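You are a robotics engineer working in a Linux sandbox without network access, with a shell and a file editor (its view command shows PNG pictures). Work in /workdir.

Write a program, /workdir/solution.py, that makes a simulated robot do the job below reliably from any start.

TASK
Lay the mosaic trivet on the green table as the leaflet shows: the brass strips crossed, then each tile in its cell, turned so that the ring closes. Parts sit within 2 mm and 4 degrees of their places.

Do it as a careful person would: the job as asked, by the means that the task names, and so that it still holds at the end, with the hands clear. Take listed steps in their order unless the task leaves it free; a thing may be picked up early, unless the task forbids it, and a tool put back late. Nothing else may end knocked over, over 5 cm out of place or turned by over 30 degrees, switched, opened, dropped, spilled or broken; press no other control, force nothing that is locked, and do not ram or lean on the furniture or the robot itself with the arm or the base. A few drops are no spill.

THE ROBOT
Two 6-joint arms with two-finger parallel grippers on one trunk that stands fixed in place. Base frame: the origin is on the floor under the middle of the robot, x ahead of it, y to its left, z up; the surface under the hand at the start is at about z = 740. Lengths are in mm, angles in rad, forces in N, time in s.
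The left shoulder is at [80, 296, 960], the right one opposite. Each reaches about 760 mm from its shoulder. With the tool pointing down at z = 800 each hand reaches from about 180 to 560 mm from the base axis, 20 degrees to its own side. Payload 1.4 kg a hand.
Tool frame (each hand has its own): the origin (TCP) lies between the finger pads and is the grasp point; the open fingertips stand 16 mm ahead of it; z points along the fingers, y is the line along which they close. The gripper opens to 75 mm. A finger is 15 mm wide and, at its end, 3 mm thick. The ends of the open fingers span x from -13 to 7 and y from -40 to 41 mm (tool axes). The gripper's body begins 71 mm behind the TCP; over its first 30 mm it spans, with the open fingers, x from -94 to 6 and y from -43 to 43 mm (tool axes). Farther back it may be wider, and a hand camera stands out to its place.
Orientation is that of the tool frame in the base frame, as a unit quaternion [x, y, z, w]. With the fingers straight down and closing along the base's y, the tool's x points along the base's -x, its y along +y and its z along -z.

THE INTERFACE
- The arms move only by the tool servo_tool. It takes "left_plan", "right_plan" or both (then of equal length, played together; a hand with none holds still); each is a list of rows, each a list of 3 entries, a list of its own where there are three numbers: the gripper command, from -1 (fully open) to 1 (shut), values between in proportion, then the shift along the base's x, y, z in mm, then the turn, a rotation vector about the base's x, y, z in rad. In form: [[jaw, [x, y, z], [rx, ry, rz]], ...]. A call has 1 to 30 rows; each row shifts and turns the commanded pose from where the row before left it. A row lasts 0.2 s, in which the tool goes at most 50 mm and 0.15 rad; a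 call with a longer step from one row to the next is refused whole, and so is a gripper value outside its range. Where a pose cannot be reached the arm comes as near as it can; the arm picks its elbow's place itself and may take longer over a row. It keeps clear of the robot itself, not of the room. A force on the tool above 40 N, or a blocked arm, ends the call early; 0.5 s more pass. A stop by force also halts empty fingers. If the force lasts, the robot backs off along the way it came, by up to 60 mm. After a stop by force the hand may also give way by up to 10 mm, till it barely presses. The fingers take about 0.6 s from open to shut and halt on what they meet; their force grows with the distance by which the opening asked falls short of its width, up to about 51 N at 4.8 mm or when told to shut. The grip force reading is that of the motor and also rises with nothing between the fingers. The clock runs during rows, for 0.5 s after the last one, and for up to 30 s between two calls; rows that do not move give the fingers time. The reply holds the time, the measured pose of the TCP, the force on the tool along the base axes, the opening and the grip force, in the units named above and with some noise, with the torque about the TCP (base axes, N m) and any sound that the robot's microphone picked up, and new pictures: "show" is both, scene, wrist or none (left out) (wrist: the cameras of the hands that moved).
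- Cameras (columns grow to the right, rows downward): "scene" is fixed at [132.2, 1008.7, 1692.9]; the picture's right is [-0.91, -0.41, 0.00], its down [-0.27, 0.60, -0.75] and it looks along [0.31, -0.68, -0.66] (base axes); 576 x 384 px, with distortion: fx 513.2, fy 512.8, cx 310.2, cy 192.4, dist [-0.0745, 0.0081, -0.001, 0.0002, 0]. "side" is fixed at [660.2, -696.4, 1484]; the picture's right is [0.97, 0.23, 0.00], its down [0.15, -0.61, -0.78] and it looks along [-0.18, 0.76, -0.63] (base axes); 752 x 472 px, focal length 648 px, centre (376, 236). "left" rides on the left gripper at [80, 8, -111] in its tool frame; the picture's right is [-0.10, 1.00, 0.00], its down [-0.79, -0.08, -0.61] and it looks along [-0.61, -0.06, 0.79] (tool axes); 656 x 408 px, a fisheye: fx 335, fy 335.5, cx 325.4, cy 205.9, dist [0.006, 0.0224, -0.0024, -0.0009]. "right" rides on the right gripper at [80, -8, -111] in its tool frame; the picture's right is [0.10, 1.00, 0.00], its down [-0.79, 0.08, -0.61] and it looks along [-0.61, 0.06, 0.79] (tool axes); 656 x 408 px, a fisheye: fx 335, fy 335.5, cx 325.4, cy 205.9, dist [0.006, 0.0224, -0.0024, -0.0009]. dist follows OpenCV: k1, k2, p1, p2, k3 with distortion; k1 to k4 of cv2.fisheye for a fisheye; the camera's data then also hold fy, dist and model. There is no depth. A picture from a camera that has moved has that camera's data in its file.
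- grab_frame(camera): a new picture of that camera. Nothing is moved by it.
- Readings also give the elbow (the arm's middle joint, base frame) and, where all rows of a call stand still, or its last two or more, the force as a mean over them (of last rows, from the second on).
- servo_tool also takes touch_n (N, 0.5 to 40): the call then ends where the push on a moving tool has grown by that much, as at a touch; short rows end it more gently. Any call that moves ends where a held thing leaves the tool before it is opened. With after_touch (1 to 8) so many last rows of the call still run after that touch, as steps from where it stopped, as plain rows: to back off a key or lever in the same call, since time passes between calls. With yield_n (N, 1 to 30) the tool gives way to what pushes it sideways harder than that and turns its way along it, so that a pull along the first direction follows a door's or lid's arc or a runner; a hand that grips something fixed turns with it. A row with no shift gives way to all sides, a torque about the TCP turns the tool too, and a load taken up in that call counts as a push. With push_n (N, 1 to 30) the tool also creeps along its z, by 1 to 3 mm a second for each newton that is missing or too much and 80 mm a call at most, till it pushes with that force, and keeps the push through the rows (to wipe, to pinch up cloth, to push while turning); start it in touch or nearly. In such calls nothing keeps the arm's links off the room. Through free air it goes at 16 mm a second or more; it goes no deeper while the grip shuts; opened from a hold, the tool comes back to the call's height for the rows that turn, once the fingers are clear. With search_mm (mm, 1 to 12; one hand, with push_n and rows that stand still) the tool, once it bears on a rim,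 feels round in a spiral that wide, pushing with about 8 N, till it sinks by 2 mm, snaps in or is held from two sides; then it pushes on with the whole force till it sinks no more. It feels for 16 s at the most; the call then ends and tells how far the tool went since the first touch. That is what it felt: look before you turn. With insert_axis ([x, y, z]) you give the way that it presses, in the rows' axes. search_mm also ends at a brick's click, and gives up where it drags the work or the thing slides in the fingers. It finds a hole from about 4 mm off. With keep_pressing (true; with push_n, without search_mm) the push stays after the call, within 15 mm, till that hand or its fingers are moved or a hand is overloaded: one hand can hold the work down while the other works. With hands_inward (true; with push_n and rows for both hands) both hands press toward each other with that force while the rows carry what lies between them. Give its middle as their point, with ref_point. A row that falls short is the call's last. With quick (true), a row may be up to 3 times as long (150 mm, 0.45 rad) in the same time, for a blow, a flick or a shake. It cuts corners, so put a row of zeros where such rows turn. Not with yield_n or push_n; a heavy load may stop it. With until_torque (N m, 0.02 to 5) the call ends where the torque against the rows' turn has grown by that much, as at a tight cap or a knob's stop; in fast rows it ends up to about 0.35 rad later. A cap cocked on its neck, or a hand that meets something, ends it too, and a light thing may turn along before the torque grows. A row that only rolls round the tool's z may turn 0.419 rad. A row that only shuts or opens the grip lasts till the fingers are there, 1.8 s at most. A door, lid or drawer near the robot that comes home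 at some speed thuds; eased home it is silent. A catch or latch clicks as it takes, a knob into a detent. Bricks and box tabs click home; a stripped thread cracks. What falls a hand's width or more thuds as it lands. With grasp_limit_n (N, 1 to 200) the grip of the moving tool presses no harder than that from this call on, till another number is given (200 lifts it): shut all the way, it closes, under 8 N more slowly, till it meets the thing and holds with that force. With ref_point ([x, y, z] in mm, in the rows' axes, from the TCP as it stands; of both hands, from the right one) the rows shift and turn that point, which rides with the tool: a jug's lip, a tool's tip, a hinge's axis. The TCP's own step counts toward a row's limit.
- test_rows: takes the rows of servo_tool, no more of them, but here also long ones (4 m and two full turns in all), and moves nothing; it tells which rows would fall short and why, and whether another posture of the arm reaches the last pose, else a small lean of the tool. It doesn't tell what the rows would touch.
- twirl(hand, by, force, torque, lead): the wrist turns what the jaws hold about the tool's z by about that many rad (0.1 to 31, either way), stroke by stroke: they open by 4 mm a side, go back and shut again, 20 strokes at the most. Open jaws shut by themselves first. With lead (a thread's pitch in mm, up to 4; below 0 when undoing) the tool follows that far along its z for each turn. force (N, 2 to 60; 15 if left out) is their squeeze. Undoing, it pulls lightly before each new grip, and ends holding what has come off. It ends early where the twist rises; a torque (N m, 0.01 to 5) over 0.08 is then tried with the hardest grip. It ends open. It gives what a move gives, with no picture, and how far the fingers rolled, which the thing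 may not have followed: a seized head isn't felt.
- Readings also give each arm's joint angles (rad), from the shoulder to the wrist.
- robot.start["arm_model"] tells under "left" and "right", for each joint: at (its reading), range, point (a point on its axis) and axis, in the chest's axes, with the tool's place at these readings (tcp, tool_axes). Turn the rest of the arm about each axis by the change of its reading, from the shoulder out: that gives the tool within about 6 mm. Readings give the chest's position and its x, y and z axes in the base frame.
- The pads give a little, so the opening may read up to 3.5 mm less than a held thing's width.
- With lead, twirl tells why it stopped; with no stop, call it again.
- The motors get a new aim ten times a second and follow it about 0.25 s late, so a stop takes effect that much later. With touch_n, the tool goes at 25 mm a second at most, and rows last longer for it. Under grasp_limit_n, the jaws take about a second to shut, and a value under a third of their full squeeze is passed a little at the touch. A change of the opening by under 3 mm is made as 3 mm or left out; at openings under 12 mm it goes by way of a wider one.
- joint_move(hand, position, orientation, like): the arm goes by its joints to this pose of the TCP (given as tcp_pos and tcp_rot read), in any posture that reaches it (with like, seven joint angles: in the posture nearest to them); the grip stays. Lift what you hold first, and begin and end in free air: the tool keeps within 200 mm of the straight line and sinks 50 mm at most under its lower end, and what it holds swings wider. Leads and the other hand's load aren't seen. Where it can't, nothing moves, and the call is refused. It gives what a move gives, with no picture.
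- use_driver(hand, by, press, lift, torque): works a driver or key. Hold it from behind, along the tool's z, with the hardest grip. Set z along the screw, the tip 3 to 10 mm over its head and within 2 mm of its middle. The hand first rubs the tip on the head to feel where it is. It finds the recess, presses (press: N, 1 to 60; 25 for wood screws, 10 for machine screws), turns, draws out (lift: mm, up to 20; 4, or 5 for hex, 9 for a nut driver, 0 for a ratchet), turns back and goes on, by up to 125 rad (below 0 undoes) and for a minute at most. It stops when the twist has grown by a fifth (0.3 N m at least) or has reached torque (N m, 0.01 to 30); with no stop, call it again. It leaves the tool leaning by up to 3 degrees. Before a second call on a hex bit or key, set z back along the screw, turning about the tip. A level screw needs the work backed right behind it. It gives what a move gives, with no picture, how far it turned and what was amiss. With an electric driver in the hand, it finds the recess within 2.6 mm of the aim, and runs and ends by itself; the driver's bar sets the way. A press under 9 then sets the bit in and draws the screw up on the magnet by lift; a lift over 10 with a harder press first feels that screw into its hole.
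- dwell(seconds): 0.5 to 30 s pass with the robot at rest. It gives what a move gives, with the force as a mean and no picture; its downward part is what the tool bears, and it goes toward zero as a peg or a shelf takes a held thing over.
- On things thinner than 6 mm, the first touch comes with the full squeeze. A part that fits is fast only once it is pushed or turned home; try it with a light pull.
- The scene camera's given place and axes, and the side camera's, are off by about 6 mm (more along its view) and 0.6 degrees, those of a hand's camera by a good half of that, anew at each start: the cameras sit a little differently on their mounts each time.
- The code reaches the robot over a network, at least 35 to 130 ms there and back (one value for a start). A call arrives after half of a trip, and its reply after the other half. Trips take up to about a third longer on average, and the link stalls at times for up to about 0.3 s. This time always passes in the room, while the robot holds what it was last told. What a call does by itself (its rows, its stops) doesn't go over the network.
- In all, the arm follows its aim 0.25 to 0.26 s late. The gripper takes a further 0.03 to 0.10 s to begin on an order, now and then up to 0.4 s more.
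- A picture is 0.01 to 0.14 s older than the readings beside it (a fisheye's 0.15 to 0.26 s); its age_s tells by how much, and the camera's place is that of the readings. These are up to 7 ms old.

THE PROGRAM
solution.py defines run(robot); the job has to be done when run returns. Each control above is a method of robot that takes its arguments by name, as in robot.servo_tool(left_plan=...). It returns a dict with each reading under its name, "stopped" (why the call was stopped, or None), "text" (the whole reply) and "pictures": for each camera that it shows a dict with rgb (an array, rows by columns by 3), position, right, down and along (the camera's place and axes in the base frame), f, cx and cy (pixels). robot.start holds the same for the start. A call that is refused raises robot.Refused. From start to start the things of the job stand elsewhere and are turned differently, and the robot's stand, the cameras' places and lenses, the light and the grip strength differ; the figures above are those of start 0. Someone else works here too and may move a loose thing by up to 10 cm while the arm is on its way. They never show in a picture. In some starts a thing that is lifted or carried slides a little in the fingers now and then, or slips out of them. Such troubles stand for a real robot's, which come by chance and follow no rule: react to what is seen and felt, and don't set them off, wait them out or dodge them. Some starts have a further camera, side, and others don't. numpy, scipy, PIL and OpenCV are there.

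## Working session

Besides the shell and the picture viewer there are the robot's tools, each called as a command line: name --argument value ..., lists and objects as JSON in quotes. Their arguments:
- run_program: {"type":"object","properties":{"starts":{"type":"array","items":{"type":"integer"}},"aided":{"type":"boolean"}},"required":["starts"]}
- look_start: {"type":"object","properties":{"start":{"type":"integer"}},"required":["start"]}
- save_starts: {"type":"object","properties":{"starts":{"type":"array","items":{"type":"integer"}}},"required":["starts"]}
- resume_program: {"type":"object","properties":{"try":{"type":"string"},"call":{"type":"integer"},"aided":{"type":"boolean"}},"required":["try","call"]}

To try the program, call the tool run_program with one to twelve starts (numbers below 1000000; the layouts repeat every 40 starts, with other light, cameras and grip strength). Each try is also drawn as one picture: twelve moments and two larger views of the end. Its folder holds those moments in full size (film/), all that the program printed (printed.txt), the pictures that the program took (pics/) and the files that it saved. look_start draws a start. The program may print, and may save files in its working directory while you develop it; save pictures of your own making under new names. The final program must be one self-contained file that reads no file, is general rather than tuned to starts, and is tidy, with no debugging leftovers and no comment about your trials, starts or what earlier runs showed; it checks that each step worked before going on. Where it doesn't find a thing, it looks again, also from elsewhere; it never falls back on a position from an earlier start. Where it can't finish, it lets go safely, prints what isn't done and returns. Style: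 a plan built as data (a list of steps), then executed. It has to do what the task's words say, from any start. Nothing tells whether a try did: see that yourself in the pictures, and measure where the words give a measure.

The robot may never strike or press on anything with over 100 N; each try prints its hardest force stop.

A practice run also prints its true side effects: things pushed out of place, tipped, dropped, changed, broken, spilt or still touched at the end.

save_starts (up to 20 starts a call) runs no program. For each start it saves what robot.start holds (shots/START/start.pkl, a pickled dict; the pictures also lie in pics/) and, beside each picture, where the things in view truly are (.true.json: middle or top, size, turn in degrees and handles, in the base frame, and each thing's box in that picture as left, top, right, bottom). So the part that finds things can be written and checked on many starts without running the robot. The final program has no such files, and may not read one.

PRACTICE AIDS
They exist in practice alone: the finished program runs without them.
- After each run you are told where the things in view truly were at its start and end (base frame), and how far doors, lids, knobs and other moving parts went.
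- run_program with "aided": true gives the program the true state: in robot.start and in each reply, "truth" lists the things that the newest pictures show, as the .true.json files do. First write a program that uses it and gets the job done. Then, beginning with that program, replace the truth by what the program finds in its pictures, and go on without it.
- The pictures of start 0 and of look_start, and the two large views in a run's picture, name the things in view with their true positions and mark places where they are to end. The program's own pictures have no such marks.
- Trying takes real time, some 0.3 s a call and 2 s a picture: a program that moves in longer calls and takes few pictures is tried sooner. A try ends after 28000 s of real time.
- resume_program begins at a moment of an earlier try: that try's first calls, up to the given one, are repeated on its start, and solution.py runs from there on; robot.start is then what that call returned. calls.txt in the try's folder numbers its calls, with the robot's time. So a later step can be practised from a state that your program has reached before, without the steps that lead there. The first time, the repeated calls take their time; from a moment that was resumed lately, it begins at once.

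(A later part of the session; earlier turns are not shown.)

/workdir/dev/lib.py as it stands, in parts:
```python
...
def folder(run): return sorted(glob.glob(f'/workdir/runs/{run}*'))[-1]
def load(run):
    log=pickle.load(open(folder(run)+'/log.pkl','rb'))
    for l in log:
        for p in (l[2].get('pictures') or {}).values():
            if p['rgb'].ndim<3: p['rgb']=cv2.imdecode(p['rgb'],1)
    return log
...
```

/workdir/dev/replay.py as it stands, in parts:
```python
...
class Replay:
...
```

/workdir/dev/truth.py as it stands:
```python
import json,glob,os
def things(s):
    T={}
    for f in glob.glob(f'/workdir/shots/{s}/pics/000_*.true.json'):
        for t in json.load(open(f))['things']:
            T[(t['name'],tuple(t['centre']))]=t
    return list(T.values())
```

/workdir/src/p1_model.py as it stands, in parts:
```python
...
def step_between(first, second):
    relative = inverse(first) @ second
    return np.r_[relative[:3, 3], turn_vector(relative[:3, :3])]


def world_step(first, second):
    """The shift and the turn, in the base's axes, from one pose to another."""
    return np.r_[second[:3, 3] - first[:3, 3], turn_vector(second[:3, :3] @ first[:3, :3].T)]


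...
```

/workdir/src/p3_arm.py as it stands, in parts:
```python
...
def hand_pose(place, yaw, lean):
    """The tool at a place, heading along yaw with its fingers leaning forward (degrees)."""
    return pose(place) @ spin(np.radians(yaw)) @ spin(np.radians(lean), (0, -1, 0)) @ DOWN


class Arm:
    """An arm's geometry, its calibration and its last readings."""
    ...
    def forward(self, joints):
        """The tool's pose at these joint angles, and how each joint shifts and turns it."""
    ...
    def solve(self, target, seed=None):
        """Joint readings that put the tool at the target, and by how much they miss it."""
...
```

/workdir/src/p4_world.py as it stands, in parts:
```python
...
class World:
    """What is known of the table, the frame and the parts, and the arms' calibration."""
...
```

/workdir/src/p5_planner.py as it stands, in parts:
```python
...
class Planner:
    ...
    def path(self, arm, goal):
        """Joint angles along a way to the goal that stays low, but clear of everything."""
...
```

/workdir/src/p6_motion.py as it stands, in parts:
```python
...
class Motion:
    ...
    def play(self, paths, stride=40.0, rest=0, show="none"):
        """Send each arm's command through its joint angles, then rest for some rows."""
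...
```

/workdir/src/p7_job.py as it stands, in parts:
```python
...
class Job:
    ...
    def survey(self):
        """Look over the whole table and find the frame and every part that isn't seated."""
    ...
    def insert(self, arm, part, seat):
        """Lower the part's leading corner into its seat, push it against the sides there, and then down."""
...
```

```bash
cd /workdir && cat dev/hook.py dev/lib.py dev/pics.py dev/replay.py dev/t4.py build.sh tr.sh; ls runs; cat runs/013*/trace.txt | cut -c1-220 | head -150
```

```text
# ======================= development hook
import pickle as _pickle, traceback as _tb, time as _time, os as _os
np.set_printoptions(suppress=True, linewidth=200, precision=1)
_LOG, _LINES, _SHOW, _FITS = [], [], None, []
def dbg(*a, level=1):
    line = "%3d " % (len(_LOG) - 1) + " ".join(str(x) for x in a)
    _LINES.append(line)
    if level == 0: print(line)
def dbg_step(a, b, axes=None):
    s = world_step(a, b)
    R = (a if axes is None else axes)[:3, :3]
    return "%s %s" % ((s[:3] @ R).round(1), np.degrees(s[3:] @ R).round(1))
def dbg_world(w):
    dbg("tiles", {c: t.pose[:3, 3].round().tolist() if t.pose is not None else None for c, t in w.tiles.items()})
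    dbg("errors", [(a.errors * np.r_[[1000] * 6, 1, 1, 1]).round() for a in w.arms.values()])
def show(view, body, seen, boxes, name):
    shape = outline(view, body, seen.pose, boxes)
    if len(shape.pixels):
        o, f = nearest_edges(view, shape, 1.5)
        _FITS.append((len(_LOG) - 1, name, shape.pixels.astype(np.float32), f & (np.abs(o) < .9)))
class _Logged:
    def __init__(s, robot):
        s.robot, s.start, s.Refused = robot, robot.start, robot.Refused
        s.note("start", {}, robot.start)
    def note(s, name, k, r):
        r = dict(r)
        r["pictures"] = {c: {**p, "rgb": cv2.imencode(".png", np.asarray(p["rgb"]), [cv2.IMWRITE_PNG_COMPRESSION, 1])[1]} for c, p in (r.get("pictures") or {}).items()}
        _LOG.append((name, k, r))
    def __getattr__(s, name):
        def call(**k):
            r = getattr(s.robot, name)(**k)
            s.note(name, k, r)
            if r.get("stopped"): dbg("STOPPED", r["stopped"][:150], level=0)
            for key in r:
                if "sound" in key or "heard" in key: dbg("SOUND", r[key], level=0)
            return r
        return call
_run = run
def run(robot):
    t0 = _time.process_time()
    try:
        _run(_Logged(robot))
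    except Exception:
        print(_tb.format_exc()[-700:]); _LINES.append(_tb.format_exc())
    finally:
        print("calls", len(_LOG), "pictures", sum(len(l[2]["pictures"]) for l in _LOG), "cpu %.0f" % (_time.process_time() - t0))
        open("trace.txt", "w").write("\n".join(_LINES) + "\n")
        _pickle.dump(_LOG, open("log.pkl", "wb")); _pickle.dump(_FITS, open("fits.pkl", "wb"))
import sys,pickle,time,glob,os
sys.path.insert(0,'/workdir/dev')
from mont import *
import truth
for _f in sorted(glob.glob('/workdir/src/p[0-9]*.py'))+['/workdir/dev/hook.py']: exec(compile(open(_f).read(),_f,'exec'))
np.set_printoptions(suppress=True,linewidth=200,precision=2)
LINES=_LINES;LOG=_LOG
def folder(run): return sorted(glob.glob(f'/workdir/runs/{run}*'))[-1]
def load(run):
    log=pickle.load(open(folder(run)+'/log.pkl','rb'))
    for l in log:
        for p in (l[2].get('pictures') or {}).values():
            if p['rgb'].ndim<3: p['rgb']=cv2.imdecode(p['rgb'],1)
    return log
def overlay(view,body,where,boxes=(),im=None,z=2):
    if im is None: im=cv2.resize(np.clip(view.rgb[...,::-1]*(0.6+0.4*view.clear[...,None]),0,255).astype(np.uint8),None,fx=z,fy=z,interpolation=cv2.INTER_CUBIC)
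    sh=outline(view,body,where,boxes)
    if not len(sh.pixels): return im
    o,f=nearest_edges(view,sh,1.5)
    for p,oo,ff in zip(sh.pixels,o,f):
        q=(p+.5)*z-.5
        if abs(q).max()<5000: cv2.circle(im,(int(q[0]*8),int(q[1]*8)),8,(255,255,0) if ff and abs(oo)<.9 else (255,0,255),-1,cv2.LINE_AA,3)
    return im
"usage: pics.py run calls... [z=1] [c=3] [crop=x0,y0,x1,y1 (upright)] [raw]"
import sys,pickle,glob,cv2,numpy as np
sys.path.insert(0,'/workdir/dev')
from mont import mont
d=sorted(glob.glob(f'/workdir/runs/{sys.argv[1]}*'))[-1];log=pickle.load(open(d+'/log.pkl','rb'));F=pickle.load(open(d+'/fits.pkl','rb'))
o=dict(a.split('=') for a in sys.argv[2:] if '=' in a);z=float(o.get('z',.8));ims=[];L=[]
I=[i for i,l in enumerate(log) if l[2]['pictures']]
for n in [int(a) for a in sys.argv[2:] if a.isdigit()]:
    n=min(I,key=lambda i:abs(i-n))
    for c,p in log[n][2]['pictures'].items():
        im=cv2.resize(cv2.imdecode(p['rgb'],1)[...,::-1],None,fx=z,fy=z,interpolation=cv2.INTER_CUBIC if z>1 else cv2.INTER_AREA)
        for k,name,px,ok in F:
            if k==n and 'raw' not in sys.argv:
                for q,g in zip((px+.5)*z-.5,ok):
                    if abs(q).max()<5000: cv2.circle(im,(int(q[0]*8),int(q[1]*8)),7,(255,255,0) if g else (255,0,255),-1,cv2.LINE_AA,3)
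        im=np.ascontiguousarray(im[::-1,::-1])
        if 'crop' in o:
            x0,y0,x1,y1=[int(float(v)*z) for v in o['crop'].split(',')];im=im[y0:y1,x0:x1]
        ims.append(im);L.append(n)
mont(ims,int(o.get('c',3)),'/workdir/view/a.png',1,L)
from lib import *
class End(Exception): pass
class Replay:
    Refused=type('Refused',(Exception,),{})
    def __init__(s,log,upto=10**9): s.log=log;s.start=log[0][2];s.i=0;s.upto=min(upto,len(log)-1);LOG[:]=[0]
    def __getattr__(s,name):
        def call(**k):
            if s.i>=s.upto: raise End
            s.i+=1;LOG.append(0);return s.log[s.i][2]
        return call
from lib import *
# offline check of the survey and the planner on the recorded surveys
class Fake:
    Refused=Exception
    def __init__(s,log): s.log=log;s.start=log[0][2];s.i=0
    def servo_tool(s,show='none',**k):
        if show=='wrist': s.i+=1
        return s.log[s.i][2]
for n in sys.argv[1:]:
    del LINES[:];t0=time.time()
    job=Job(Fake(load(f'009_start{n}')));job.survey();W=job.world
    print(n,'%.0f s'%(time.time()-t0),[l for l in LINES if 'frame' in l],sum(t.pose is not None for t in W.tiles.values()),[l[13:17] for l in LINES if 'strip?' in l],len(W.strips))
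    pickle.dump(W,open(f'/tmp/w{n}.pkl','wb'))
    out=[]
    for c,t in W.tiles.items():
        t0=time.time();m,f=job.planner.route(t,[W.frame.pose@t.home])
        out.append('%s:%s'%(c[:3],'NONE' if m is None else '%s%.1f%s/%d'%(m.arm.hand[0],m.cost,'' if f else 'S',round(np.degrees(np.arcsin(-(t.pose@m.hold)[2,0]))))))
    for st in W.strips:
        L=job.planner.side_look(st)
        out.append('look%.1f'%L[0][0] if L else 'nolook')
    print('   ',*out,'%.1f'%(time.time()-t0))
#!/bin/sh
cd /workdir
if [ "$1" = final ]; then cat src/p*.py | grep -v '#D$' > solution.py; else cat src/p*.py dev/hook.py $2 > solution.py; fi
python -m py_compile solution.py && wc -l solution.py
#!/bin/sh
# tr.sh run from to [grep -v pattern]
d=$(ls -d /workdir/runs/$1* | tail -1)
awk -v a=${2:-0} -v b=${3:-9999} '$1+0>=a && $1+0<=b && $1 ~ /^[0-9]+$/' $d/trace.txt | grep -Ev "${4:-zzzz}" | sed 's/  */ /g; s/\. / /g; s/\.\]/]/g; s/\[ /[/g' | cut -c1-200
003_start7
004_start0
005_start18
006_start0
007_start0
008_start18
009_start0
009_start12
009_start16
009_start19
009_start20
009_start23
009_start25
009_start26
009_start5
009_start7
010_start0
011_start0
012_start0
013_start0
 12 frame 8 [515.3 108.3 751.5] -0.2211658084733747 [ 51.4   0.8  -2.3 -22.8]
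 12   strip? 0.82 0.89 0.89 [ 493.7 -136.9  748. ]
 12   strip? 0.74 0.85 0.88 [495.5 -21.9 746.7]
 12   strip? 0.77 0.81 0.90 [493.6 -63.7 749.6]
 12   strip? 0.88 0.79 0.95 [497.1 -96.4 745.5]
 12   strip? 0.15 0.63 0.63 [443.2 483.  738.6]
 12   strip? 0.16 0.53 0.66 [242.2 481.1 745.7]
 12   strip? 0.01 0.39 0.23 [382.9  17.7 741.6]
 12   strip? 0.00 0.32 0.26 [ 507.9 -594.4  744.1]
 12   strip? 0.06 0.26 0.55 [577.6 -33.6 739. ]
 12 tiles {'black': [440.0, 335.0, 744.0], 'orange': [385.0, 39.0, 745.0], 'red': [650.0, -108.0, 745.0], 'purple': [643.0, 413.0, 744.0], 'teal': [347.0, 219.0, 745.0], 'green': [638.0, 255.0, 743.0], 'blue': [406.0, -1
 12 errors [array([ -3., -13., -27.,  50.,  -5.,  -4., -10.,  -0., -11.]), array([ -48.,    1., -349.,  362.,   28.,  -29.,   -9.,   27.,  -83.])]
 12 STEP [27.  0.]
 16     side sup 0.88 vis 1.00 notch 1.61 [497.  -24.1 755.1] [-0.2 -1. ]
 16   move brass strip left cost 0.5 True lean 28 from [497. -24.] to [542. 108.]
 18     part sup 0.84 vis 1.00 [ 0.5 -3.   0.4] [-0. -0. -0.]
 19       glide [ -2.  -1. -15.  11.  -2.  -2.] [ 2.  -0.9  4.3] [0. 0. 0. 0. 0. 0.]
 20       glide [-2. -0.  9. -4.  5.  1.] [-0.5  2.6 -2.3] [ 1.  0.  9. -7.  1.  1.]
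 21       glide [ 2.  2. -5.  5. -4.  1.] [-1.1 -1.6  0.1] [ 2.  1.  4. -5. -2.  1.]
 22       glide [ 0.  6. -3.  8. -1. -2.] [-1.8  1.1 -2.7] [ 1. -1.  7. -8.  1.  0.]
 23       glide [ 4.  6.  2. -9.  1. -0.] [-1.  -2.  -3.1] [  1.  -4.   9. -13.   2.   2.]
 24     part sup 0.73 vis 1.00 [ 1.3  1.1 -0.1] [-0.  -0.   0.3]
 24     align [1.4 2.4 2. ] [0.1 0.1 0.4]
 25       glide [ 0. -5. -4.  7.  0. -1.] [ 0.3 -0.4  3.3] [-2. -8.  7. -7.  1.  2.]
 26       glide [ 0.  0. -6.  7.  0.  1.] [ 0.2 -0.3  1.3] [ -2.  -5.  10. -12.   1.   2.]
 27     part sup 0.82 vis 1.00 [-0.2  0.4 -0.9] [0.  0.1 0.4]
 27     align [-0.3  0.6 -2.2] [0.  0.1 0.3]
 28       glide [ 1. -6.  7. -6.  3.  1.] [-0.1 -0.4  1.2] [ -2.  -5.  14. -16.   1.   1.]
 29     part sup 0.68 vis 1.00 [ 0.4 -1.2 -0.5] [-0.   0.  -0.2]
 29     align [ 0.5 -0.8 -1.7] [ 0.1  0.3 -0.2]
 30     width 1.7
 33     held sup 0.97 vis 0.39 [ 0.3 -0.3  0. ] [-0.   0.  -0.3]
 33     frame sup 0.92 vis 0.88 chi 2.0
 34       glide [-3. -3. 16. -9.  5.  2.] [-1.1  2.8 -2.7] [ -3.  -1.   9. -12.  -0.   0.]
 35       glide [-0.  4.  4. -3.  0. -0.] [-0.8  0.3 -2.9] [-1.  0. -0. -7. -4. -1.]
 36       glide [ -0.   1. -10.   5.   0.  -0.] [ 1.7 -0.3  2.2] [-1. -2. -2. -4. -4. -0.]
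 37       glide [ -0.  -1.  18. -19.  -2.  -1.] [-0.3 -0.1 -3.7] [-1. -3.  4. -7. -4. -0.]
 38     held sup 0.81 vis 0.39 [ 0.2  0.  -0.1] [-0.  -0.   0.1]
 38     frame sup 0.90 vis 0.90 chi 1.1
 38     align [ 0.3 -1.3  4.4] [ 0.2  0.1 -0.1]
 39       glide [-1. -2. -8.  6.  0.  4.] [1.2 0.3 3. ] [-1. -2. -7.  4. -3.  1.]
 40       glide [-1. -2. -3.  8.  0. -3.] [-0.3  0.8  1.6] [-0. -1. -2.  1. -3. -1.]
 41       glide [  1.  -2.  11. -12.  -1.   2.] [-0.2 -0.5 -1.7] [ 0.  0.  0. -4. -3.  1.]
 42       glide [ 1.  0.  3. -1.  6.  2.] [-0.5  0.7 -1.2] [-0.  1. -6.  3. -3. -0.]
 43     held sup 0.91 vis 0.39 [-0.3 -0.1  0. ] [-0.   0.1 -0.1]
 43     frame sup 0.89 vis 0.91 chi 0.3
 43     align [-0.4 -0.7 -0. ] [-0.4  0.1  0. ]
 44       glide [ 1.  2. -9.  6. -2.  3.] [ 0.5 -0.9  1.3] [-0.  1. -8.  4. -6. -2.]
 45     held sup 0.75 vis 0.39 [ 0.1 -0.   0. ] [0. 0. 0.]
 45     frame sup 0.89 vis 0.89 chi 0.7
 45     caught [-0.3 -2.9 10.8] [-3.5  0.2  0.1] [ 0.  1. -0.]
 46       glide [  4.   6.   4. -10.  -9.  -1.] [-1.  -3.3 -3.6] [-0.  1. -8.  4. -6. -2.]
 47     held sup 0.73 vis 0.37 [2.5 0.2 0. ] [-0.   0.   0.2]
 47     frame sup 0.89 vis 0.88 chi 0.3
 47     pushed [-0.8 -3.   7.4] [-4.   0.1 -0.2] [ 0.  1. -0.]
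 48       glide [ -1.   6. -22.   8.  -1.  -3.] [ 3.6 -0.6  2.9] [-0.  1. -8.  4. -6. -2.]
 49     held sup 0.88 vis 0.39 [-2.2 -0.2 -0. ] [ 0.  -0.  -0.1]
 49     frame sup 0.88 vis 0.86 chi 0.2
 49     level [4.1 4.6 8.3] [-0.2 -0.6 -0.3] [ 0.  1. -0.]
 50       glide [ -2. -14. -14.   9.   4.  -1.] [ 5.2  0.6 10.6] [-0.  1. -8.  4. -6. -2.]
 51     held sup 0.77 vis 0.38 [1.5 0.2 0. ] [0.  0.  0.5]
 51     frame sup 0.87 vis 0.85 chi 0.2
 51     down [6.1 0.9 5. ] [ 0.  -1.2  0.7] [ 0.  1. -0.]
 56     frame sup 0.87 vis 0.82 chi 0.3
 56     part sup 0.44 vis 0.83 [-0.   3.6 -4.8] [-0.   0.4  2.1]
Traceback (most recent call last):
  File "solution.py", line 1492, in run
    _run(_Logged(robot))
    ~~~~^^^^^^^^^^^^^^^^
  File "solution.py", line 1446, in run
    step(what)
    ~~~~^^^^^^
  File "solution.py", line 1430, in lay_strip
    return self.lay(strip, [seat, seat @ spin(np.pi)])
           ~~~~~~~~^^^^^^^^^^^^^^^^^^^^^^^^^^^^^^^^^^^
  File "solution.py", line 1422, in lay
    return self.insert(move.arm, part, inverse(frame) @ move.goal)
           ~~~~~~~~~~~^^^^^^^^^^^^^^^^^^^^^^^^^^^^^^^^^^^^^^^^^^^^
  File "solution.py", line 1406, in insert
    self.sight_part(view, part, spread(2, 4, 2, 3) if isinstance(part, Tile) else strip_doubt(2, 1, 3, 2, 1))
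    ~~~~~~~~~~~~~~~^^^^^^^^^^^^^^^^^^^^^^^^^^^^^^^^^^^^^^^^^^^^^^^^^^^^^^^^^^^^^^^^^^^^^^^^^^^^^^^^^^^^^^^^^^
  File "solution.py", line 1281, in sight_part
    raise Trouble(f"the {part.name} isn't where it was")
<run_path>.Trouble: the brass strip isn't where it was
```

```bash
cd /workdir && cat > dev/ex9.py <<'EOF'
def _run(robot):
    job = Job(robot); m = job.motion; arm = job.world.arms["left"]
    goal = hand_pose((520, 120, 830), -20, 22)
    q0 = arm.solve(goal)[0]
    m.play({arm: [q0]})
    rec = []
    for j in range(6):
        size = 0.004 if j in (1, 2) else 0.003
        q = q0.copy()
        for d in [1] * 14 + [-1] * 28 + [1] * 20:
            q = q.copy(); q[j] += d * size
            r = m.play({arm: [q]})
            rec.append((j, q - q0, arm.joints - q0, arm.reading.copy(), arm.forward(arm.joints)[0], r["time"], r["left_wrist_force"]))
        m.play({arm: [q0]})
    _pickle.dump(rec, open("rec.pkl", "wb"))
EOF
./build.sh dev dev/ex9.py
```

```text
1513 solution.py
```

run_program --starts '[0]'

```text
start 0: the program ran to its end; ended at 296 s after 379 calls; force stops 0; side effects: none; picture: runs/014_start0/film.png
truly, at the start (base frame, mm): brass strip middle [508.0, -23.0, 753.0], turned 1.0 degrees; brass strip middle [509.0, -59.0, 753.0], turned 1.0 degrees; brass strip middle [510.0, -95.0, 753.0], turned 1.0 degrees; brass strip middle [510.0, -131.0, 753.0], turned 1.0 degrees; blue mosaic tile middle [422.0, -195.0, 746.0], turned -80.0 degrees; orange mosaic tile middle [400.0, 41.0, 746.0], turned -178.0 degrees; green mosaic tile middle [649.0, 255.0, 746.0], turned 33.0 degrees; red mosaic tile middle [663.0, -105.0, 746.0], turned -116.0 degrees; black mosaic tile middle [453.0, 336.0, 746.0], turned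 -44.0 degrees; teal mosaic tile middle [364.0, 220.0, 746.0], turned 168.0 degrees; yellow mosaic tile middle [677.0, -22.0, 746.0], turned 170.0 degrees; purple mosaic tile middle [654.0, 413.0, 746.0], turned 131.0 degrees; brown mosaic tile middle [545.0, 398.0, 746.0], turned 56.0 degrees; amber carafe middle [470.0, -280.0, 774.0], turned -90.0 degrees; walnut ring middle [510.0, -404.0, 745.0], turned -86.0 degrees; trivet frame middle [555.0, 110.0, 751.0], turned -90.0 degrees
truly, at the end (base frame, mm): brass strip middle [508.0, -23.0, 753.0], turned 1.0 degrees; brass strip middle [509.0, -59.0, 753.0], turned 1.0 degrees; brass strip middle [510.0, -95.0, 753.0], turned 1.0 degrees; brass strip middle [510.0, -131.0, 753.0], turned 1.0 degrees; blue mosaic tile middle [422.0, -195.0, 746.0], turned -80.0 degrees; orange mosaic tile middle [400.0, 41.0, 746.0], turned -178.0 degrees; green mosaic tile middle [649.0, 255.0, 746.0], turned 33.0 degrees; red mosaic tile middle [663.0, -105.0, 746.0], turned -116.0 degrees; black mosaic tile middle [453.0, 336.0, 746.0], turned -44.0 degrees; teal mosaic tile middle [364.0, 220.0, 746.0], turned 168.0 degrees; yellow mosaic tile middle [677.0, -22.0, 746.0], turned 170.0 degrees; purple mosaic tile middle [654.0, 413.0, 746.0], turned 131.0 degrees; brown mosaic tile middle [545.0, 398.0, 746.0], turned 56.0 degrees; trivet frame middle [555.0, 110.0, 751.0], turned -90.0 degrees; strip holder middle [509.0, -77.0, 747.0], turned -89.0 degrees; amber carafe middle [470.0, -280.0, 774.0], turned -90.0 degrees
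calls 380 pictures 4 cpu 1
```

```bash
cd /workdir && cat > dev/t7.py <<'EOF'
from lib import *
rec=pickle.load(open(folder(sys.argv[1])+'/rec.pkl','rb'))
for j in range(6):
    R=[r for r in rec if r[0]==j]
    print('joint',j)
    print(' cmd',' '.join('%3d'%round(r[1][j]*1000) for r in R))
    for k in range(6):
        v=np.array([r[2][k] for r in R])*1000
        if k==j or np.ptp(v)>2: print(' q%d '%k,' '.join('%3d'%round(x) for x in v))
d=np.array([world_step(r[3],r[4]) for r in rec]);print('reading vs fk',d.mean(0)[:3],d.std(0)[:3],d.std(0)[3:]*1000)
print(np.diff([r[5] for r in rec]).mean())
EOF
python dev/t7.py 014
```

```text
joint 0
 cmd   3   6   9  12  15  18  21  24  27  30  33  36  39  42  39  36  33  30  27  24  21  18  15  12   9   6   3   0  -3  -6  -9 -12 -15 -18 -21 -24 -27 -30 -33 -36 -39 -42 -39 -36 -33 -30 -27 -24 -21 -18 -15 -12  -9  -6  -3   0   3   6   9  12  15  18
 q0   -2   0   1   6   8  12  17  20  22  26  27  33  34  40  38  36  34  33  33  29  24  22  20  19  15  10   8   3   1  -4  -6  -9 -11 -16 -16 -23 -23 -25 -28 -32 -35 -39 -39 -37 -35 -34 -32 -28 -27 -23 -21 -16 -13 -13  -9  -6  -2   1   3   6  10  12
 q1  -15 -13 -13  -9  -9  -9  -9  -9  -9  -9  -9  -9  -9  -9  -9  -8  -8  -9  -9  -8  -9  -9  -8  -9  -8  -8  -8  -8  -8  -8  -8  -8  -8  -8  -8  -8  -8  -6  -6  -6  -8  -6  -6  -6  -6  -6  -6  -6  -6  -8  -6  -6  -6  -6  -6  -6  -6  -6  -6  -6  -6  -6
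 q2   10  10   6   4   4   4   4   4   4   4   4   4   4   3   3   4   4   4   3   3   4   4   4   4   4   1   1   1   1   4   4   4   4   4   6   6   3   3   3   3   3   3   4   4   4   6   4   6   4   6   6   8   6   6   8   6   6   6   6   6   6   6
 q3    0   0   0   0   0   2   0   2   2   2   2   2   2   2   2   2   2   2   2   2  -5  -5  -5  -5  -5   4   4  -3  -2  -5   2   0  -5  -5  -5  -5   4   0   0   0  -2  -2  -2  -2  -2  -3  -3  -3  -3  -3  -5  -7  -7  -7  -7  -7  -7  -7  -7  -7  -7  -7
 q4   -6  -4  -4  -4  -4  -4  -4  -4  -4  -4  -4  -4  -4  -2  -2  -4  -2  -2  -2  -2  -2  -2   1   0   0   0   0   0   0   0   0   0   0   0   0  -2   0   0   0   0   0   0   0   0   0   0   0   0   0   1   0   0   0   0   0   0   0   0   0   0   0   0
 q5    3   3   3   3   3   3   3   3   1   1   1   1   3   3   1   1   1   3   3   1   3   3   3   1   1   1   1   3   1   1   1   1   3   1   1  -2   1   1   1   1   1   1   1   3   0   0   0   0   0   1   0   0   1   0   0   0   0   0   0   0   0   0
joint 1
 cmd   4   8  12  16  20  24  28  32  36  40  44  48  52  56  52  48  44  40  36  32  28  24  20  16  12   8   4   0  -4  -8 -12 -16 -20 -24 -28 -32 -36 -40 -44 -48 -52 -56 -52 -48 -44 -40 -36 -32 -28 -24 -20 -16 -12  -8  -4   0   4   8  12  16  20  24
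 q0    3   3   3   3   3   1   3   1   1   3   3   1   1   3   1   1   1   1   1   1   1   1   1   1   1   1   1   1   0   0   0   1   1   1   1   1   1   1   1   1   1   1   1   0   1   1   0   1   1   1   1   0   0   0   0   0   0   0   0   0   0   0
 q1   -6  -4  -4  -2  10  10  10  13  15  22  34  33  34  43  43  41  43  41  41  41  38  38  38  27  27  26  26  19  12   8   6  -1  -1  -9  -9 -15 -15 -22 -29 -29 -35 -37 -39 -39 -39 -37 -37 -37 -37 -37 -35 -30 -25 -22 -18 -13 -13 -11   3   3   5   5
 q2    4   4   6  10  -1   1   8  13  13  13   8   8   8   8   8   3   3   4   4   1   6   6   6   6   6   6   1   1   1   1   1   1   1   1   1   1   1   1   1  -1   1  -1  -1  -1   1   1   1   1   6   4   4   4   4   4   4   4   4   6  -1  -1  -1   4
 q3    5   5  -2  -7   7   4  -3  -9  -9  -5  -2  -7  -7   0   0   2   0  -7  -5   4 -10 -10  -5  -5   2   2   7   4   4   0   2  -2   0  -2   2   2   5   4   2   4   2   7   2   2   0   5   4   4  -3   5   4   2   0   0   0   0   0  -5   5   2   2  -5
 q4    0   0   0   0   0   0   0  -2   0   1   0   0   0   0   0   0   0   0   0   0   0   0   0   0   0   0   0  -2  -2  -2  -2  -2  -2  -2  -2  -2  -2  -2  -2  -2  -2  -2  -2  -2   1   0   0   0   0   0   0   0   0   0   0   0   0   0   0   0   0   0
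 q5    0   0   0   0   0   0   0  -2   1   0   0   0   0   1   0   0   0   0   0   0   0   0   0   0   0   0   0   0   0   0   0   0   0   0   0   0   0   0   0   0   0   0   0   0   0   0   0   0   0   0   0   0   0   0   0   0   0   0   0   0   0   0
joint 2
 cmd   4   8  12  16  20  24  28  32  36  40  44  48  52  56  52  48  44  40  36  32  28  24  20  16  12   8   4   0  -4  -8 -12 -16 -20 -24 -28 -32 -36 -40 -44 -48 -52 -56 -52 -48 -44 -40 -36 -32 -28 -24 -20 -16 -12  -8  -4   0   4   8  12  16  20  24
 q0    1   1   3   1   1   1   0   0   0   0   0   0   0   0   0   1   0   0   0   1   1   0   0   0   0   1   0   0   0  -2   0   0   0   0   0   0   0   1   1  -2   1   1   1   0   0   0  -2   0   0   0   0   1   1   0   0   1   0   1  -2   1   1   0
 q1    5   5   5   5   5   5   5   3   3   3   3   3   3   3   3   3   3   3   5   3   3   3   3   3   3   3   3   3   3   3   3   3   3   3   3   3   3   3   3   3   3   3   3   3   3   3   3   1   3   3   3   3   3   3   3   3   3   3   3   3   3   3
 q2    6  10  17  17  17  29  34  34  41  41  50  50  53  58  58  58  46  46  45  34  32  31  22  22  20  13   8   6   3   1  -4 -15 -17 -25 -27 -31 -36 -36 -39 -44 -50 -50 -50 -48 -41 -39 -34 -34 -24 -24 -22 -15  -8  -4  -3  -6  -4   6  11  17  25  25
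 q3   -2  -2  -3  -3  -3  -5  -5  -5  -5  -5  -7  -3  -3  -5  -2  -2   2   0   0  -2   2   2   2  -2  -2   0   2   0   2   2   2   7   5   7   5   5   5   4   5   4   7   5   4   2  -3  -3  -2  -2  -3  -2  -3  -5  -7  -9 -10   5   2  -3  -5  -7 -10  -3
joint 3
 cmd   3   6   9  12  15  18  21  24  27  30  33  36  39  42  39  36  33  30  27  24  21  18  15  12   9   6   3   0  -3  -6  -9 -12 -15 -18 -21 -24 -27 -30 -33 -36 -39 -42 -39 -36 -33 -30 -27 -24 -21 -18 -15 -12  -9  -6  -3   0   3   6   9  12  15  18
 q0    0   0   1   1   1   0   0   0   0   0   0   0  -2   0   0   0   0   0   0   0   0   1   0  -2   0   0   1   1   0  -2   0  -2  -2   0   0   0   0   0   0   0   0   0   0   1   0   0   0   0   0   0   1   0   1  -2   0   0   0   0   0  -2   0   0
 q1    3   1   3   1   1   1   1   1   1   1   1   1   1   1   1   1   1   1   1   1   1   1   1   1   1   1   1   1   1   1   1   1   1   1   1   1   1   1   1   1   1   1   1   1   1   1   1   1   1   1  -1   1  -1  -1   1   1   1   1   1  -1   1  -1
 q2   11  11   8   6   6   6   6   6   6   6   8   4   4   6   6   6   8   6   6   6   6   3   6   4   4   4   4  -1   1   1   1   1   1   1   3   3   3   3   3   3   3   3   3   3   3   3   3   3   3   3   3   4   6   6   6  10   8   8   8   8   8   8
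 q3    2   2   7   7  14  14  18  18  18  18  18  37  37  37  37  37  31  31  28  28  28  28  16  14  14  12  11  12   5  -5  -3 -14 -14 -14 -24 -24 -24 -30 -30 -35 -35 -38 -38 -33 -33 -31 -31 -31 -31 -21 -21 -21 -16 -14 -14  -5   2   2   5   7  11   9
 q4    0   0   0   0   0   0   0   0   0   0   0   0   0   0   0   0   0   0   0   0   0   0   0   0   0   0   0   0   0   0   0   0   0   0   0   0   0   0   0   0   0   0   0   0   0   0   0   0   0   0   1   0   0  -2  -2   0  -2   0   0   0   0   0
joint 4
 cmd   3   6   9  12  15  18  21  24  27  30  33  36  39  42  39  36  33  30  27  24  21  18  15  12   9   6   3   0  -3  -6  -9 -12 -15 -18 -21 -24 -27 -30 -33 -36 -39 -42 -39 -36 -33 -30 -27 -24 -21 -18 -15 -12  -9  -6  -3   0   3   6   9  12  15  18
 q0   -2   0  -2   0   1  -2  -2   0  -2  -2  -2  -2   0   0   0   0  -2  -2   1   0  -2   0   1  -2  -2  -2   0   0   0  -2   0   0  -2  -2  -2   0  -2   0   0   0   0   1   0   0  -2  -2  -2   0   0  -2  -2  -2  -4  -2  -4  -2  -2  -2  -2  -2  -2  -2
 q1    1  -1  -1   1  -1   1  -1   1   1   1  -1   1   1  -1  -1  -1  -1  -1   1  -1  -1  -1  -1  -1  -1  -1  -1  -1  -1  -1  -1  -1  -1  -1  -1  -1  -1  -1  -1  -1  -1  -1  -1  -1  -1  -1  -1  -1  -1  -1  -1  -1  -1  -1  -1  -1  -1  -1  -1  -1  -1  -1
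 q2    6   8   8   8   8   8   8   8   8   6   6   6   6   6   6   6   6   6   6   6   6   6   6   6   6   6   6   6   6   6   6   6   6   6   6   6   6   6   6   6   6   6   6   6   6   6   6   6   6   6   6   6   6   6   6   6   6   6   6   6   6   6
 q3    7  -9  -9  -5  -3  -3  -2  -2  -2  -2  -2  -2  -2  -2  -2  -2  -2  -2  -2  -2  -2  -2  -2  -2  -2  -2  -3  -2   4  -2  -2  -2  -3  -3  -3  -3   0   0   0   0   0  -2  -2  -2  -2  -2  -2  -2  -2  -2  -2  -2  -3  -3  -3   2   2  -5  -3  -3  -3  -3
 q4   -2   1   1   8   8   8   8  24  22  22  22  22  34  34  34  34  29  29  29  27  26  26  27  10  10  10  10  10   5   0   0   0 -11 -11 -16 -16 -21 -21 -21 -32 -32 -32 -32 -32 -32 -28 -28 -23 -25 -25 -23 -23 -16 -13 -14  -7  -7  -2   1   1   7   7
 q5    0   0   0   0   0   0   0   1   1   1   1   1   0   0   0   0   1   0   1   1   0   1   1  -2  -2  -2  -2  -2   0   0   0   0   0   0   0   0   0   0   1   1   0   1   0   0   0   0   0   0   0   0   0   0   1   1   1   1   1   1   0   0   0   0
joint 5
 cmd   3   6   9  12  15  18  21  24  27  30  33  36  39  42  39  36  33  30  27  24  21  18  15  12   9   6   3   0  -3  -6  -9 -12 -15 -18 -21 -24 -27 -30 -33 -36 -39 -42 -39 -36 -33 -30 -27 -24 -21 -18 -15 -12  -9  -6  -3   0   3   6   9  12  15  18
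 q0   -2  -2  -2  -2  -2  -2  -2  -2   0  -2   0  -2  -4  -2  -4  -2  -4  -4  -2  -2  -2  -2  -2  -2  -2  -2  -2  -2  -2  -2  -2  -2  -2   0   0   0   0   0   1   0   0   0   0   0   0  -2  -2  -2  -2  -2  -2  -2  -4  -2  -2  -2  -2  -2  -2  -2  -2  -2
 q2    8   8   8   8   8   8   8   8   8   8   6   8   8   8   6   6   8   6   6   6   6   8   6   6   8   8   8   8  10  10  13  13  10  10  10  10  10  10  10  10  10  10  10  10  10  10  10  10  10  10  10  10  10  10  10  10  10  10   8   8   8   8
 q3   -5  -5  -5  -5  -5  -5  -5  -5  -2  -2  -2  -2  -2  -2  -2  -2  -2  -2  -2  -2  -2  -3  -3  -3  -5  -5  -5  -5  -5  -2 -10  -5  -2  -2  -2  -2  -2  -2  -2  -2  -2  -2  -2  -2  -2  -2  -2  -2  -2  -2  -2  -2  -2  -2  -2  -2  -2  -2  -2  -2  -2  -2
 q4    3   3   3   3   3   3   3   3   1   1   1   0   0   1   0   0  -2   0   1   1   1   1   1   1   0   0   0   0   0   0   0   0   0   1   1   1   1   1   1   1   1   1   1   1   1  -2  -2  -2  -2  -2   0  -2  -2  -2  -2   0  -2  -2  -2  -2  -2  -2
 q5    1   1   1   5   5   8   8  12  19  19  22  26  28  33  33  33  31  31  28  28  28  22  24  24  10  10  10  10   0   0  -4  -6  -6  -7  -7 -20 -20 -20 -32 -32 -32 -32 -32 -32 -32 -30 -30 -30 -25 -25 -21 -21 -16 -16 -13  -9  -4  -4   0   3   7   7
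reading vs fk [-0.27  0.02  0.12] [0.27 0.29 0.34] [1.05 1.27 1.08]
0.7873315363881402
```

```bash
cd /workdir && python dev/pics.py 013 33 38 45 47 49 56 z=2.2 c=3 crop=230,120,470,408 raw && python - <<'EOF'
import sys; sys.path.insert(0,'/workdir/dev')
from lib import *
log=load('013')
print({k:v for k,v in log[33][2]['pictures']['left'].items() if k!='rgb'})
print(log[33][2]['text'][:1500])
EOF
cat dev/truth.py; python -c "
import json;d=json.load(open('/workdir/shots/0/pics/000_scene.true.json'));print(str(d)[:900])"
```

```text
{'position': array([561.2, 255.8, 857.8]), 'right': array([ 1.  , -0.08,  0.06]), 'down': array([-0.08, -0.36,  0.93]), 'along': array([-0.05, -0.93, -0.36]), 'f': 335.0, 'cx': 325.4, 'cy': 205.9, 'fy': 335.5, 'dist': array([ 0.01,  0.02, -0.  , -0.  ]), 'model': 'fisheye', 'age_s': 0.21}
time: 90.7
left_tcp_pos: [554.5, 129.8, 805.0]
left_tcp_rot: [0.681, 0.682, -0.186, 0.193]
left_wrist_force: [-0.5, 0.3, 0.0]
left_mean force: [-0.22, -0.25, -0.19]
left_torque: [0.0, 0.02, 0.02]
left_width: 1.7
left_gripper_force: 50.9
left_joint angles: [0.243, 1.047, 0.0, 0.958, 0.981, 1.049, -1.286]
left_elbow: [301.0, 240.0, 1091.9]
right_tcp_pos: [286.8, -392.3, 935.9]
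right_tcp_rot: [0.078, 0.997, 0.008, 0.008]
right_wrist_force: [0.7, 0.1, -0.6]
right_mean force: [0.56, 0.06, -0.3]
right_torque: [0.01, 0.03, -0.03]
right_width: 75.0
right_gripper_force: 0.1
right_joint angles: [-0.363, 0.066, 0.0, 1.93, 1.133, 1.55, -0.206]
right_elbow: [94.8, -313.0, 1222.6]
left joints allow a turn about the tool's z of: [0.698, -1.047]
chest position: [-0.3, 0.2, 960.0]
chest axes: [[1.0, 0.0, 0.0], [0.0, 1.0, 0.0], [0.0, 0.0, 1.0]]
import json,glob,os
def things(s):
    T={}
    for f in glob.glob(f'/workdir/shots/{s}/pics/000_*.true.json'):
        for t in json.load(open(f))['things']:
            T[(t['name'],tuple(t['centre']))]=t
    return list(T.values())
{'time_s': 0.0, 'things': [{'name': 'brass strip', 'centre': [508.0, -23.0, 753.0], 'size': [167.0, 3.0, 10.0], 'yaw': 1.0, 'tilt': 0, 'foot_top_z': [748.0, 758.0], 'box': [308, 169, 360, 183]}, {'name': 'brass strip', 'centre': [509.0, -59.0, 753.0], 'size': [167.0, 3.0, 10.0], 'yaw': 1.0, 'tilt': 0, 'foot_top_z': [748.0, 758.0], 'box': [314, 162, 338, 171]}, {'name': 'brass strip', 'centre': [510.0, -95.0, 753.0], 'size': [167.0, 3.0, 10.0], 'yaw': 1.0, 'tilt': 180, 'foot_top_z': [748.0, 758.0], 'box': [318, 155, 340, 163]}, {'name': 'brass strip', 'centre': [510.0, -131.0, 753.0], 'size': [167.0, 3.0, 10.0], 'yaw': 1.0, 'tilt': 180, 'foot_top_z': [748.0, 758.0], 'box': [323, 147, 342, 155]}, {'name': 'blue mosaic tile', 'centre': [422.0, -195.0, 746.0], 'size': [50.0, 50.0, 13.0], 'yaw': -80.0, 'tilt': 0, 'foot_top_z': [740.0, 753.0], 'box': [382, 145, 394, 155]}, {'name': 'orange mos
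```

View /workdir/view/a.png

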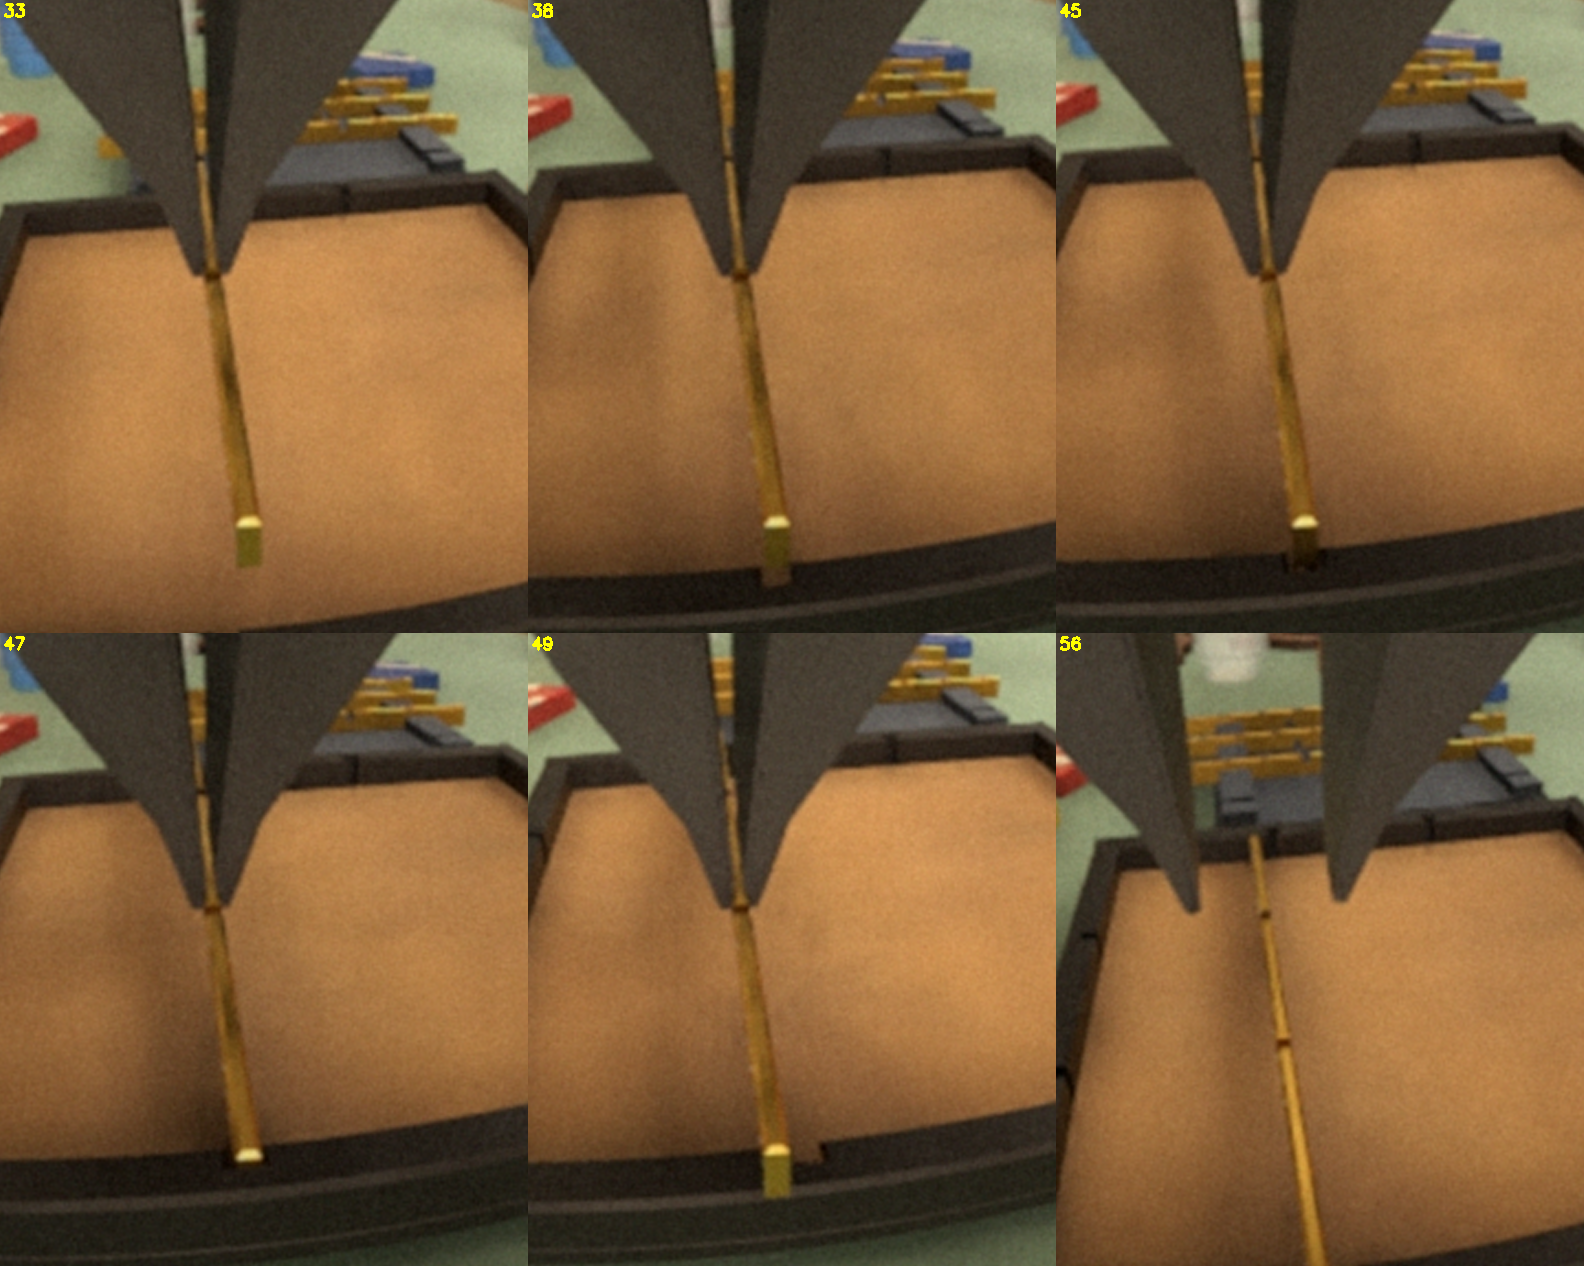

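```bash
cd /workdir && cat > dev/t8.py <<'EOF'
from lib import *
log=load('014');rec=pickle.load(open(folder('014')+'/rec.pkl','rb'))
arm=Arm(log[0][2],'left')
q0=arm.solve(hand_pose((520,120,830),-20,22))[0]
T={l[2]['time']:l[2] for l in log}
X=[];Y=[];W=[]
for j,c,q,rd,fk,t,f in rec:
    r=T[t];tool,J=arm.forward(q0+q)
    w=np.r_[np.array(r['left_wrist_force'])/1000,r['left_torque']]
    X.append(np.r_[c-q,1]);Y.append(-J.T@w);W.append(w)
X=np.array(X);Y=np.array(Y)
K=np.linalg.lstsq(X,Y,rcond=None)[0]
print(K.T.round(2));print('res',(Y-X@K).std(0),'tot',Y.std(0))
print(J.round(2));print(q0)
np.set_printoptions(precision=6);p=log[0][2]['pictures']['left'];print(p['right'],p['position'])
# flicker of readings at rest: right arm
R=np.array([l[2]['right_tcp_pos']+l[2]['right_tcp_rot']+l[2]['right_joint angles'] for l in log[5:]]);print(R.std(0))
EOF
python dev/t8.py
```

```text
[[ 6.36  0.76  5.25  3.92  3.03 -7.35  0.  ]
 [ 2.46  6.6  19.61 16.01 -5.58 -3.6   0.06]
 [ 3.1  -1.03 26.41 23.48 -8.8   0.44  0.11]
 [ 1.83 -4.3  15.59 14.83 -5.65  1.91  0.07]
 [-2.5  -0.02 -1.9  -0.92  0.29  1.77 -0.  ]
 [ 0.36  0.11 -0.16  0.14 -0.5   0.39 -0.  ]]
res [0.25 0.26 0.3  0.2  0.09 0.03] tot [0.25 0.28 0.32 0.22 0.09 0.03]
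[[-179.14 -122.53 -297.93 -223.11   60.53  -14.69]
 [-458.43   47.84  116.33   87.12  154.89  -41.51]
 [  -0.   -472.17 -287.07  -47.92   -0.12    0.22]
 [   0.      0.36    0.36    0.36    0.87   -0.35]
 [   0.      0.93    0.93    0.93   -0.34    0.13]
 [  -1.      0.     -0.     -0.      0.37    0.93]]
[0.37 0.78 1.35 0.63 1.58 0.02]
[ 0.1066  0.9943 -0.0064] [ 225.1  255.4 1071.5]
[0.027129 0.026285 0.020803 0.000052 0.       0.       0.       0.       0.       0.       0.       0.       0.       0.      ]
```

```bash
cd /workdir && stat -c '%y %n' runs/009*/log.pkl runs/009*/calls.txt runs/008*/log.pkl runs/013*/log.pkl runs/014*/log.pkl dev/ex9.py src/p7_job.py 2>/dev/null | cut -c12-19,36-; ls runs/013_start0 runs/013_start0/pics | head -30; tail -5 runs/013_start0/calls.txt | cut -c1-200; cat runs/013_start0/printed.txt | tail -2
```

```text
15:32:31 runs/009_start0/log.pkl
15:31:02 runs/009_start12/log.pkl
15:32:32 runs/009_start16/log.pkl
15:30:51 runs/009_start19/log.pkl
15:33:51 runs/009_start20/log.pkl
15:32:42 runs/009_start23/log.pkl
15:32:45 runs/009_start25/log.pkl
15:33:58 runs/009_start26/log.pkl
15:31:02 runs/009_start5/log.pkl
15:30:53 runs/009_start7/log.pkl
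00:00:00 runs/009_start0/calls.txt
00:00:00 runs/009_start12/calls.txt
00:00:00 runs/009_start16/calls.txt
00:00:00 runs/009_start19/calls.txt
00:00:00 runs/009_start20/calls.txt
00:00:00 runs/009_start23/calls.txt
00:00:00 runs/009_start25/calls.txt
00:00:00 runs/009_start26/calls.txt
00:00:00 runs/009_start5/calls.txt
00:00:00 runs/009_start7/calls.txt
15:12:48 runs/008_start18/log.pkl
16:44:52 runs/013_start0/log.pkl
16:52:18 runs/014_start0/log.pkl
16:47:57 dev/ex9.py
16:41:24 src/p7_job.py
runs/013_start0:
calls.txt
film
film.png
fits.pkl
log.pkl
pics
printed.txt
solution.py
trace.txt

runs/013_start0/pics:
000_left.json
000_left.png
000_right.json
000_right.png
000_scene.json
000_scene.png
000_side.json
000_side.png
002_left.json
002_left.png
002_right.json
002_right.png
005_left.json
005_left.png
005_right.json
005_right.png
008_left.json
008_left.png
52 143.7 s servo_tool
53 144.6 s servo_tool
54 146.4 s servo_tool
55 147.3 s servo_tool
56 148.1 s servo_tool

calls 57 pictures 29 cpu 21
```

```bash
cd /workdir && cat > dev/t9.py <<'EOF'
from lib import *
from replay import Replay,End
log=load(sys.argv[1])
orig=World.calibrate
def cal(s,arm,j,view,seen):
    st=step_between(s.frame.pose,seen.pose)
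    c=orig(s,arm,j,view,seen);print(arm.hand,'sup %.2f vis %.2f chi %.1f'%(seen.support,seen.visible,c),st[:3].round(),np.degrees(st[3:]).round(1));return c
World.calibrate=cal
job=Job(Replay(log));job.survey()
EOF
python dev/t9.py 013
```

```text
left sup 1.00 vis 0.83 chi 0.1 [ 0. -0.  0.] [-0.  -0.6 -0. ]
left sup 0.98 vis 0.84 chi 0.5 [ 1.  2. -2.] [ 0.2  0.2 -0. ]
right sup 0.91 vis 1.00 chi 1.6 [1. 9. 6.] [ 1.6 -0.6  1.4]
right sup 0.98 vis 0.68 chi 1.4 [-4.  2.  0.] [0.3 0.3 0.2]
left sup 0.93 vis 0.73 chi 2.6 [ 1.  0. -1.] [-0.2 -0.3 -0.2]
right sup 0.94 vis 0.87 chi 86.6 [-22. -10.   2.] [-1.3 -0.3 -1.2]
left sup 0.99 vis 0.59 chi 0.3 [1. 0. 1.] [-0.  -0.2  0.2]
right sup 0.83 vis 0.62 chi 263.6 [ 4.  6. -8.] [2.2 2.6 2.9]
left sup 1.00 vis 0.83 chi 0.0 [-1. -0.  1.] [-0.  0.  0.]
left sup 0.98 vis 0.84 chi 0.4 [-1.  1. -2.] [ 0.1  0.2 -0. ]
right sup 0.91 vis 1.00 chi 3.1 [-12.  -9.   0.] [-0.3 -0.5 -0.3]
right sup 0.98 vis 0.68 chi 1.6 [-2. -1. -0.] [0.2 0.3 0.1]
left sup 0.93 vis 0.73 chi 3.0 [ 1.  1. -1.] [-0.1 -0.4 -0. ]
right sup 0.94 vis 0.87 chi 40.0 [0. 2. 1.] [-1.1 -0.3 -1.3]
left sup 0.99 vis 0.59 chi 0.5 [2. 1. 1.] [-0.  -0.2  0.2]
right sup 0.83 vis 0.62 chi 320.6 [ 6.  8. -9.] [2.1 2.4 2.8]
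```

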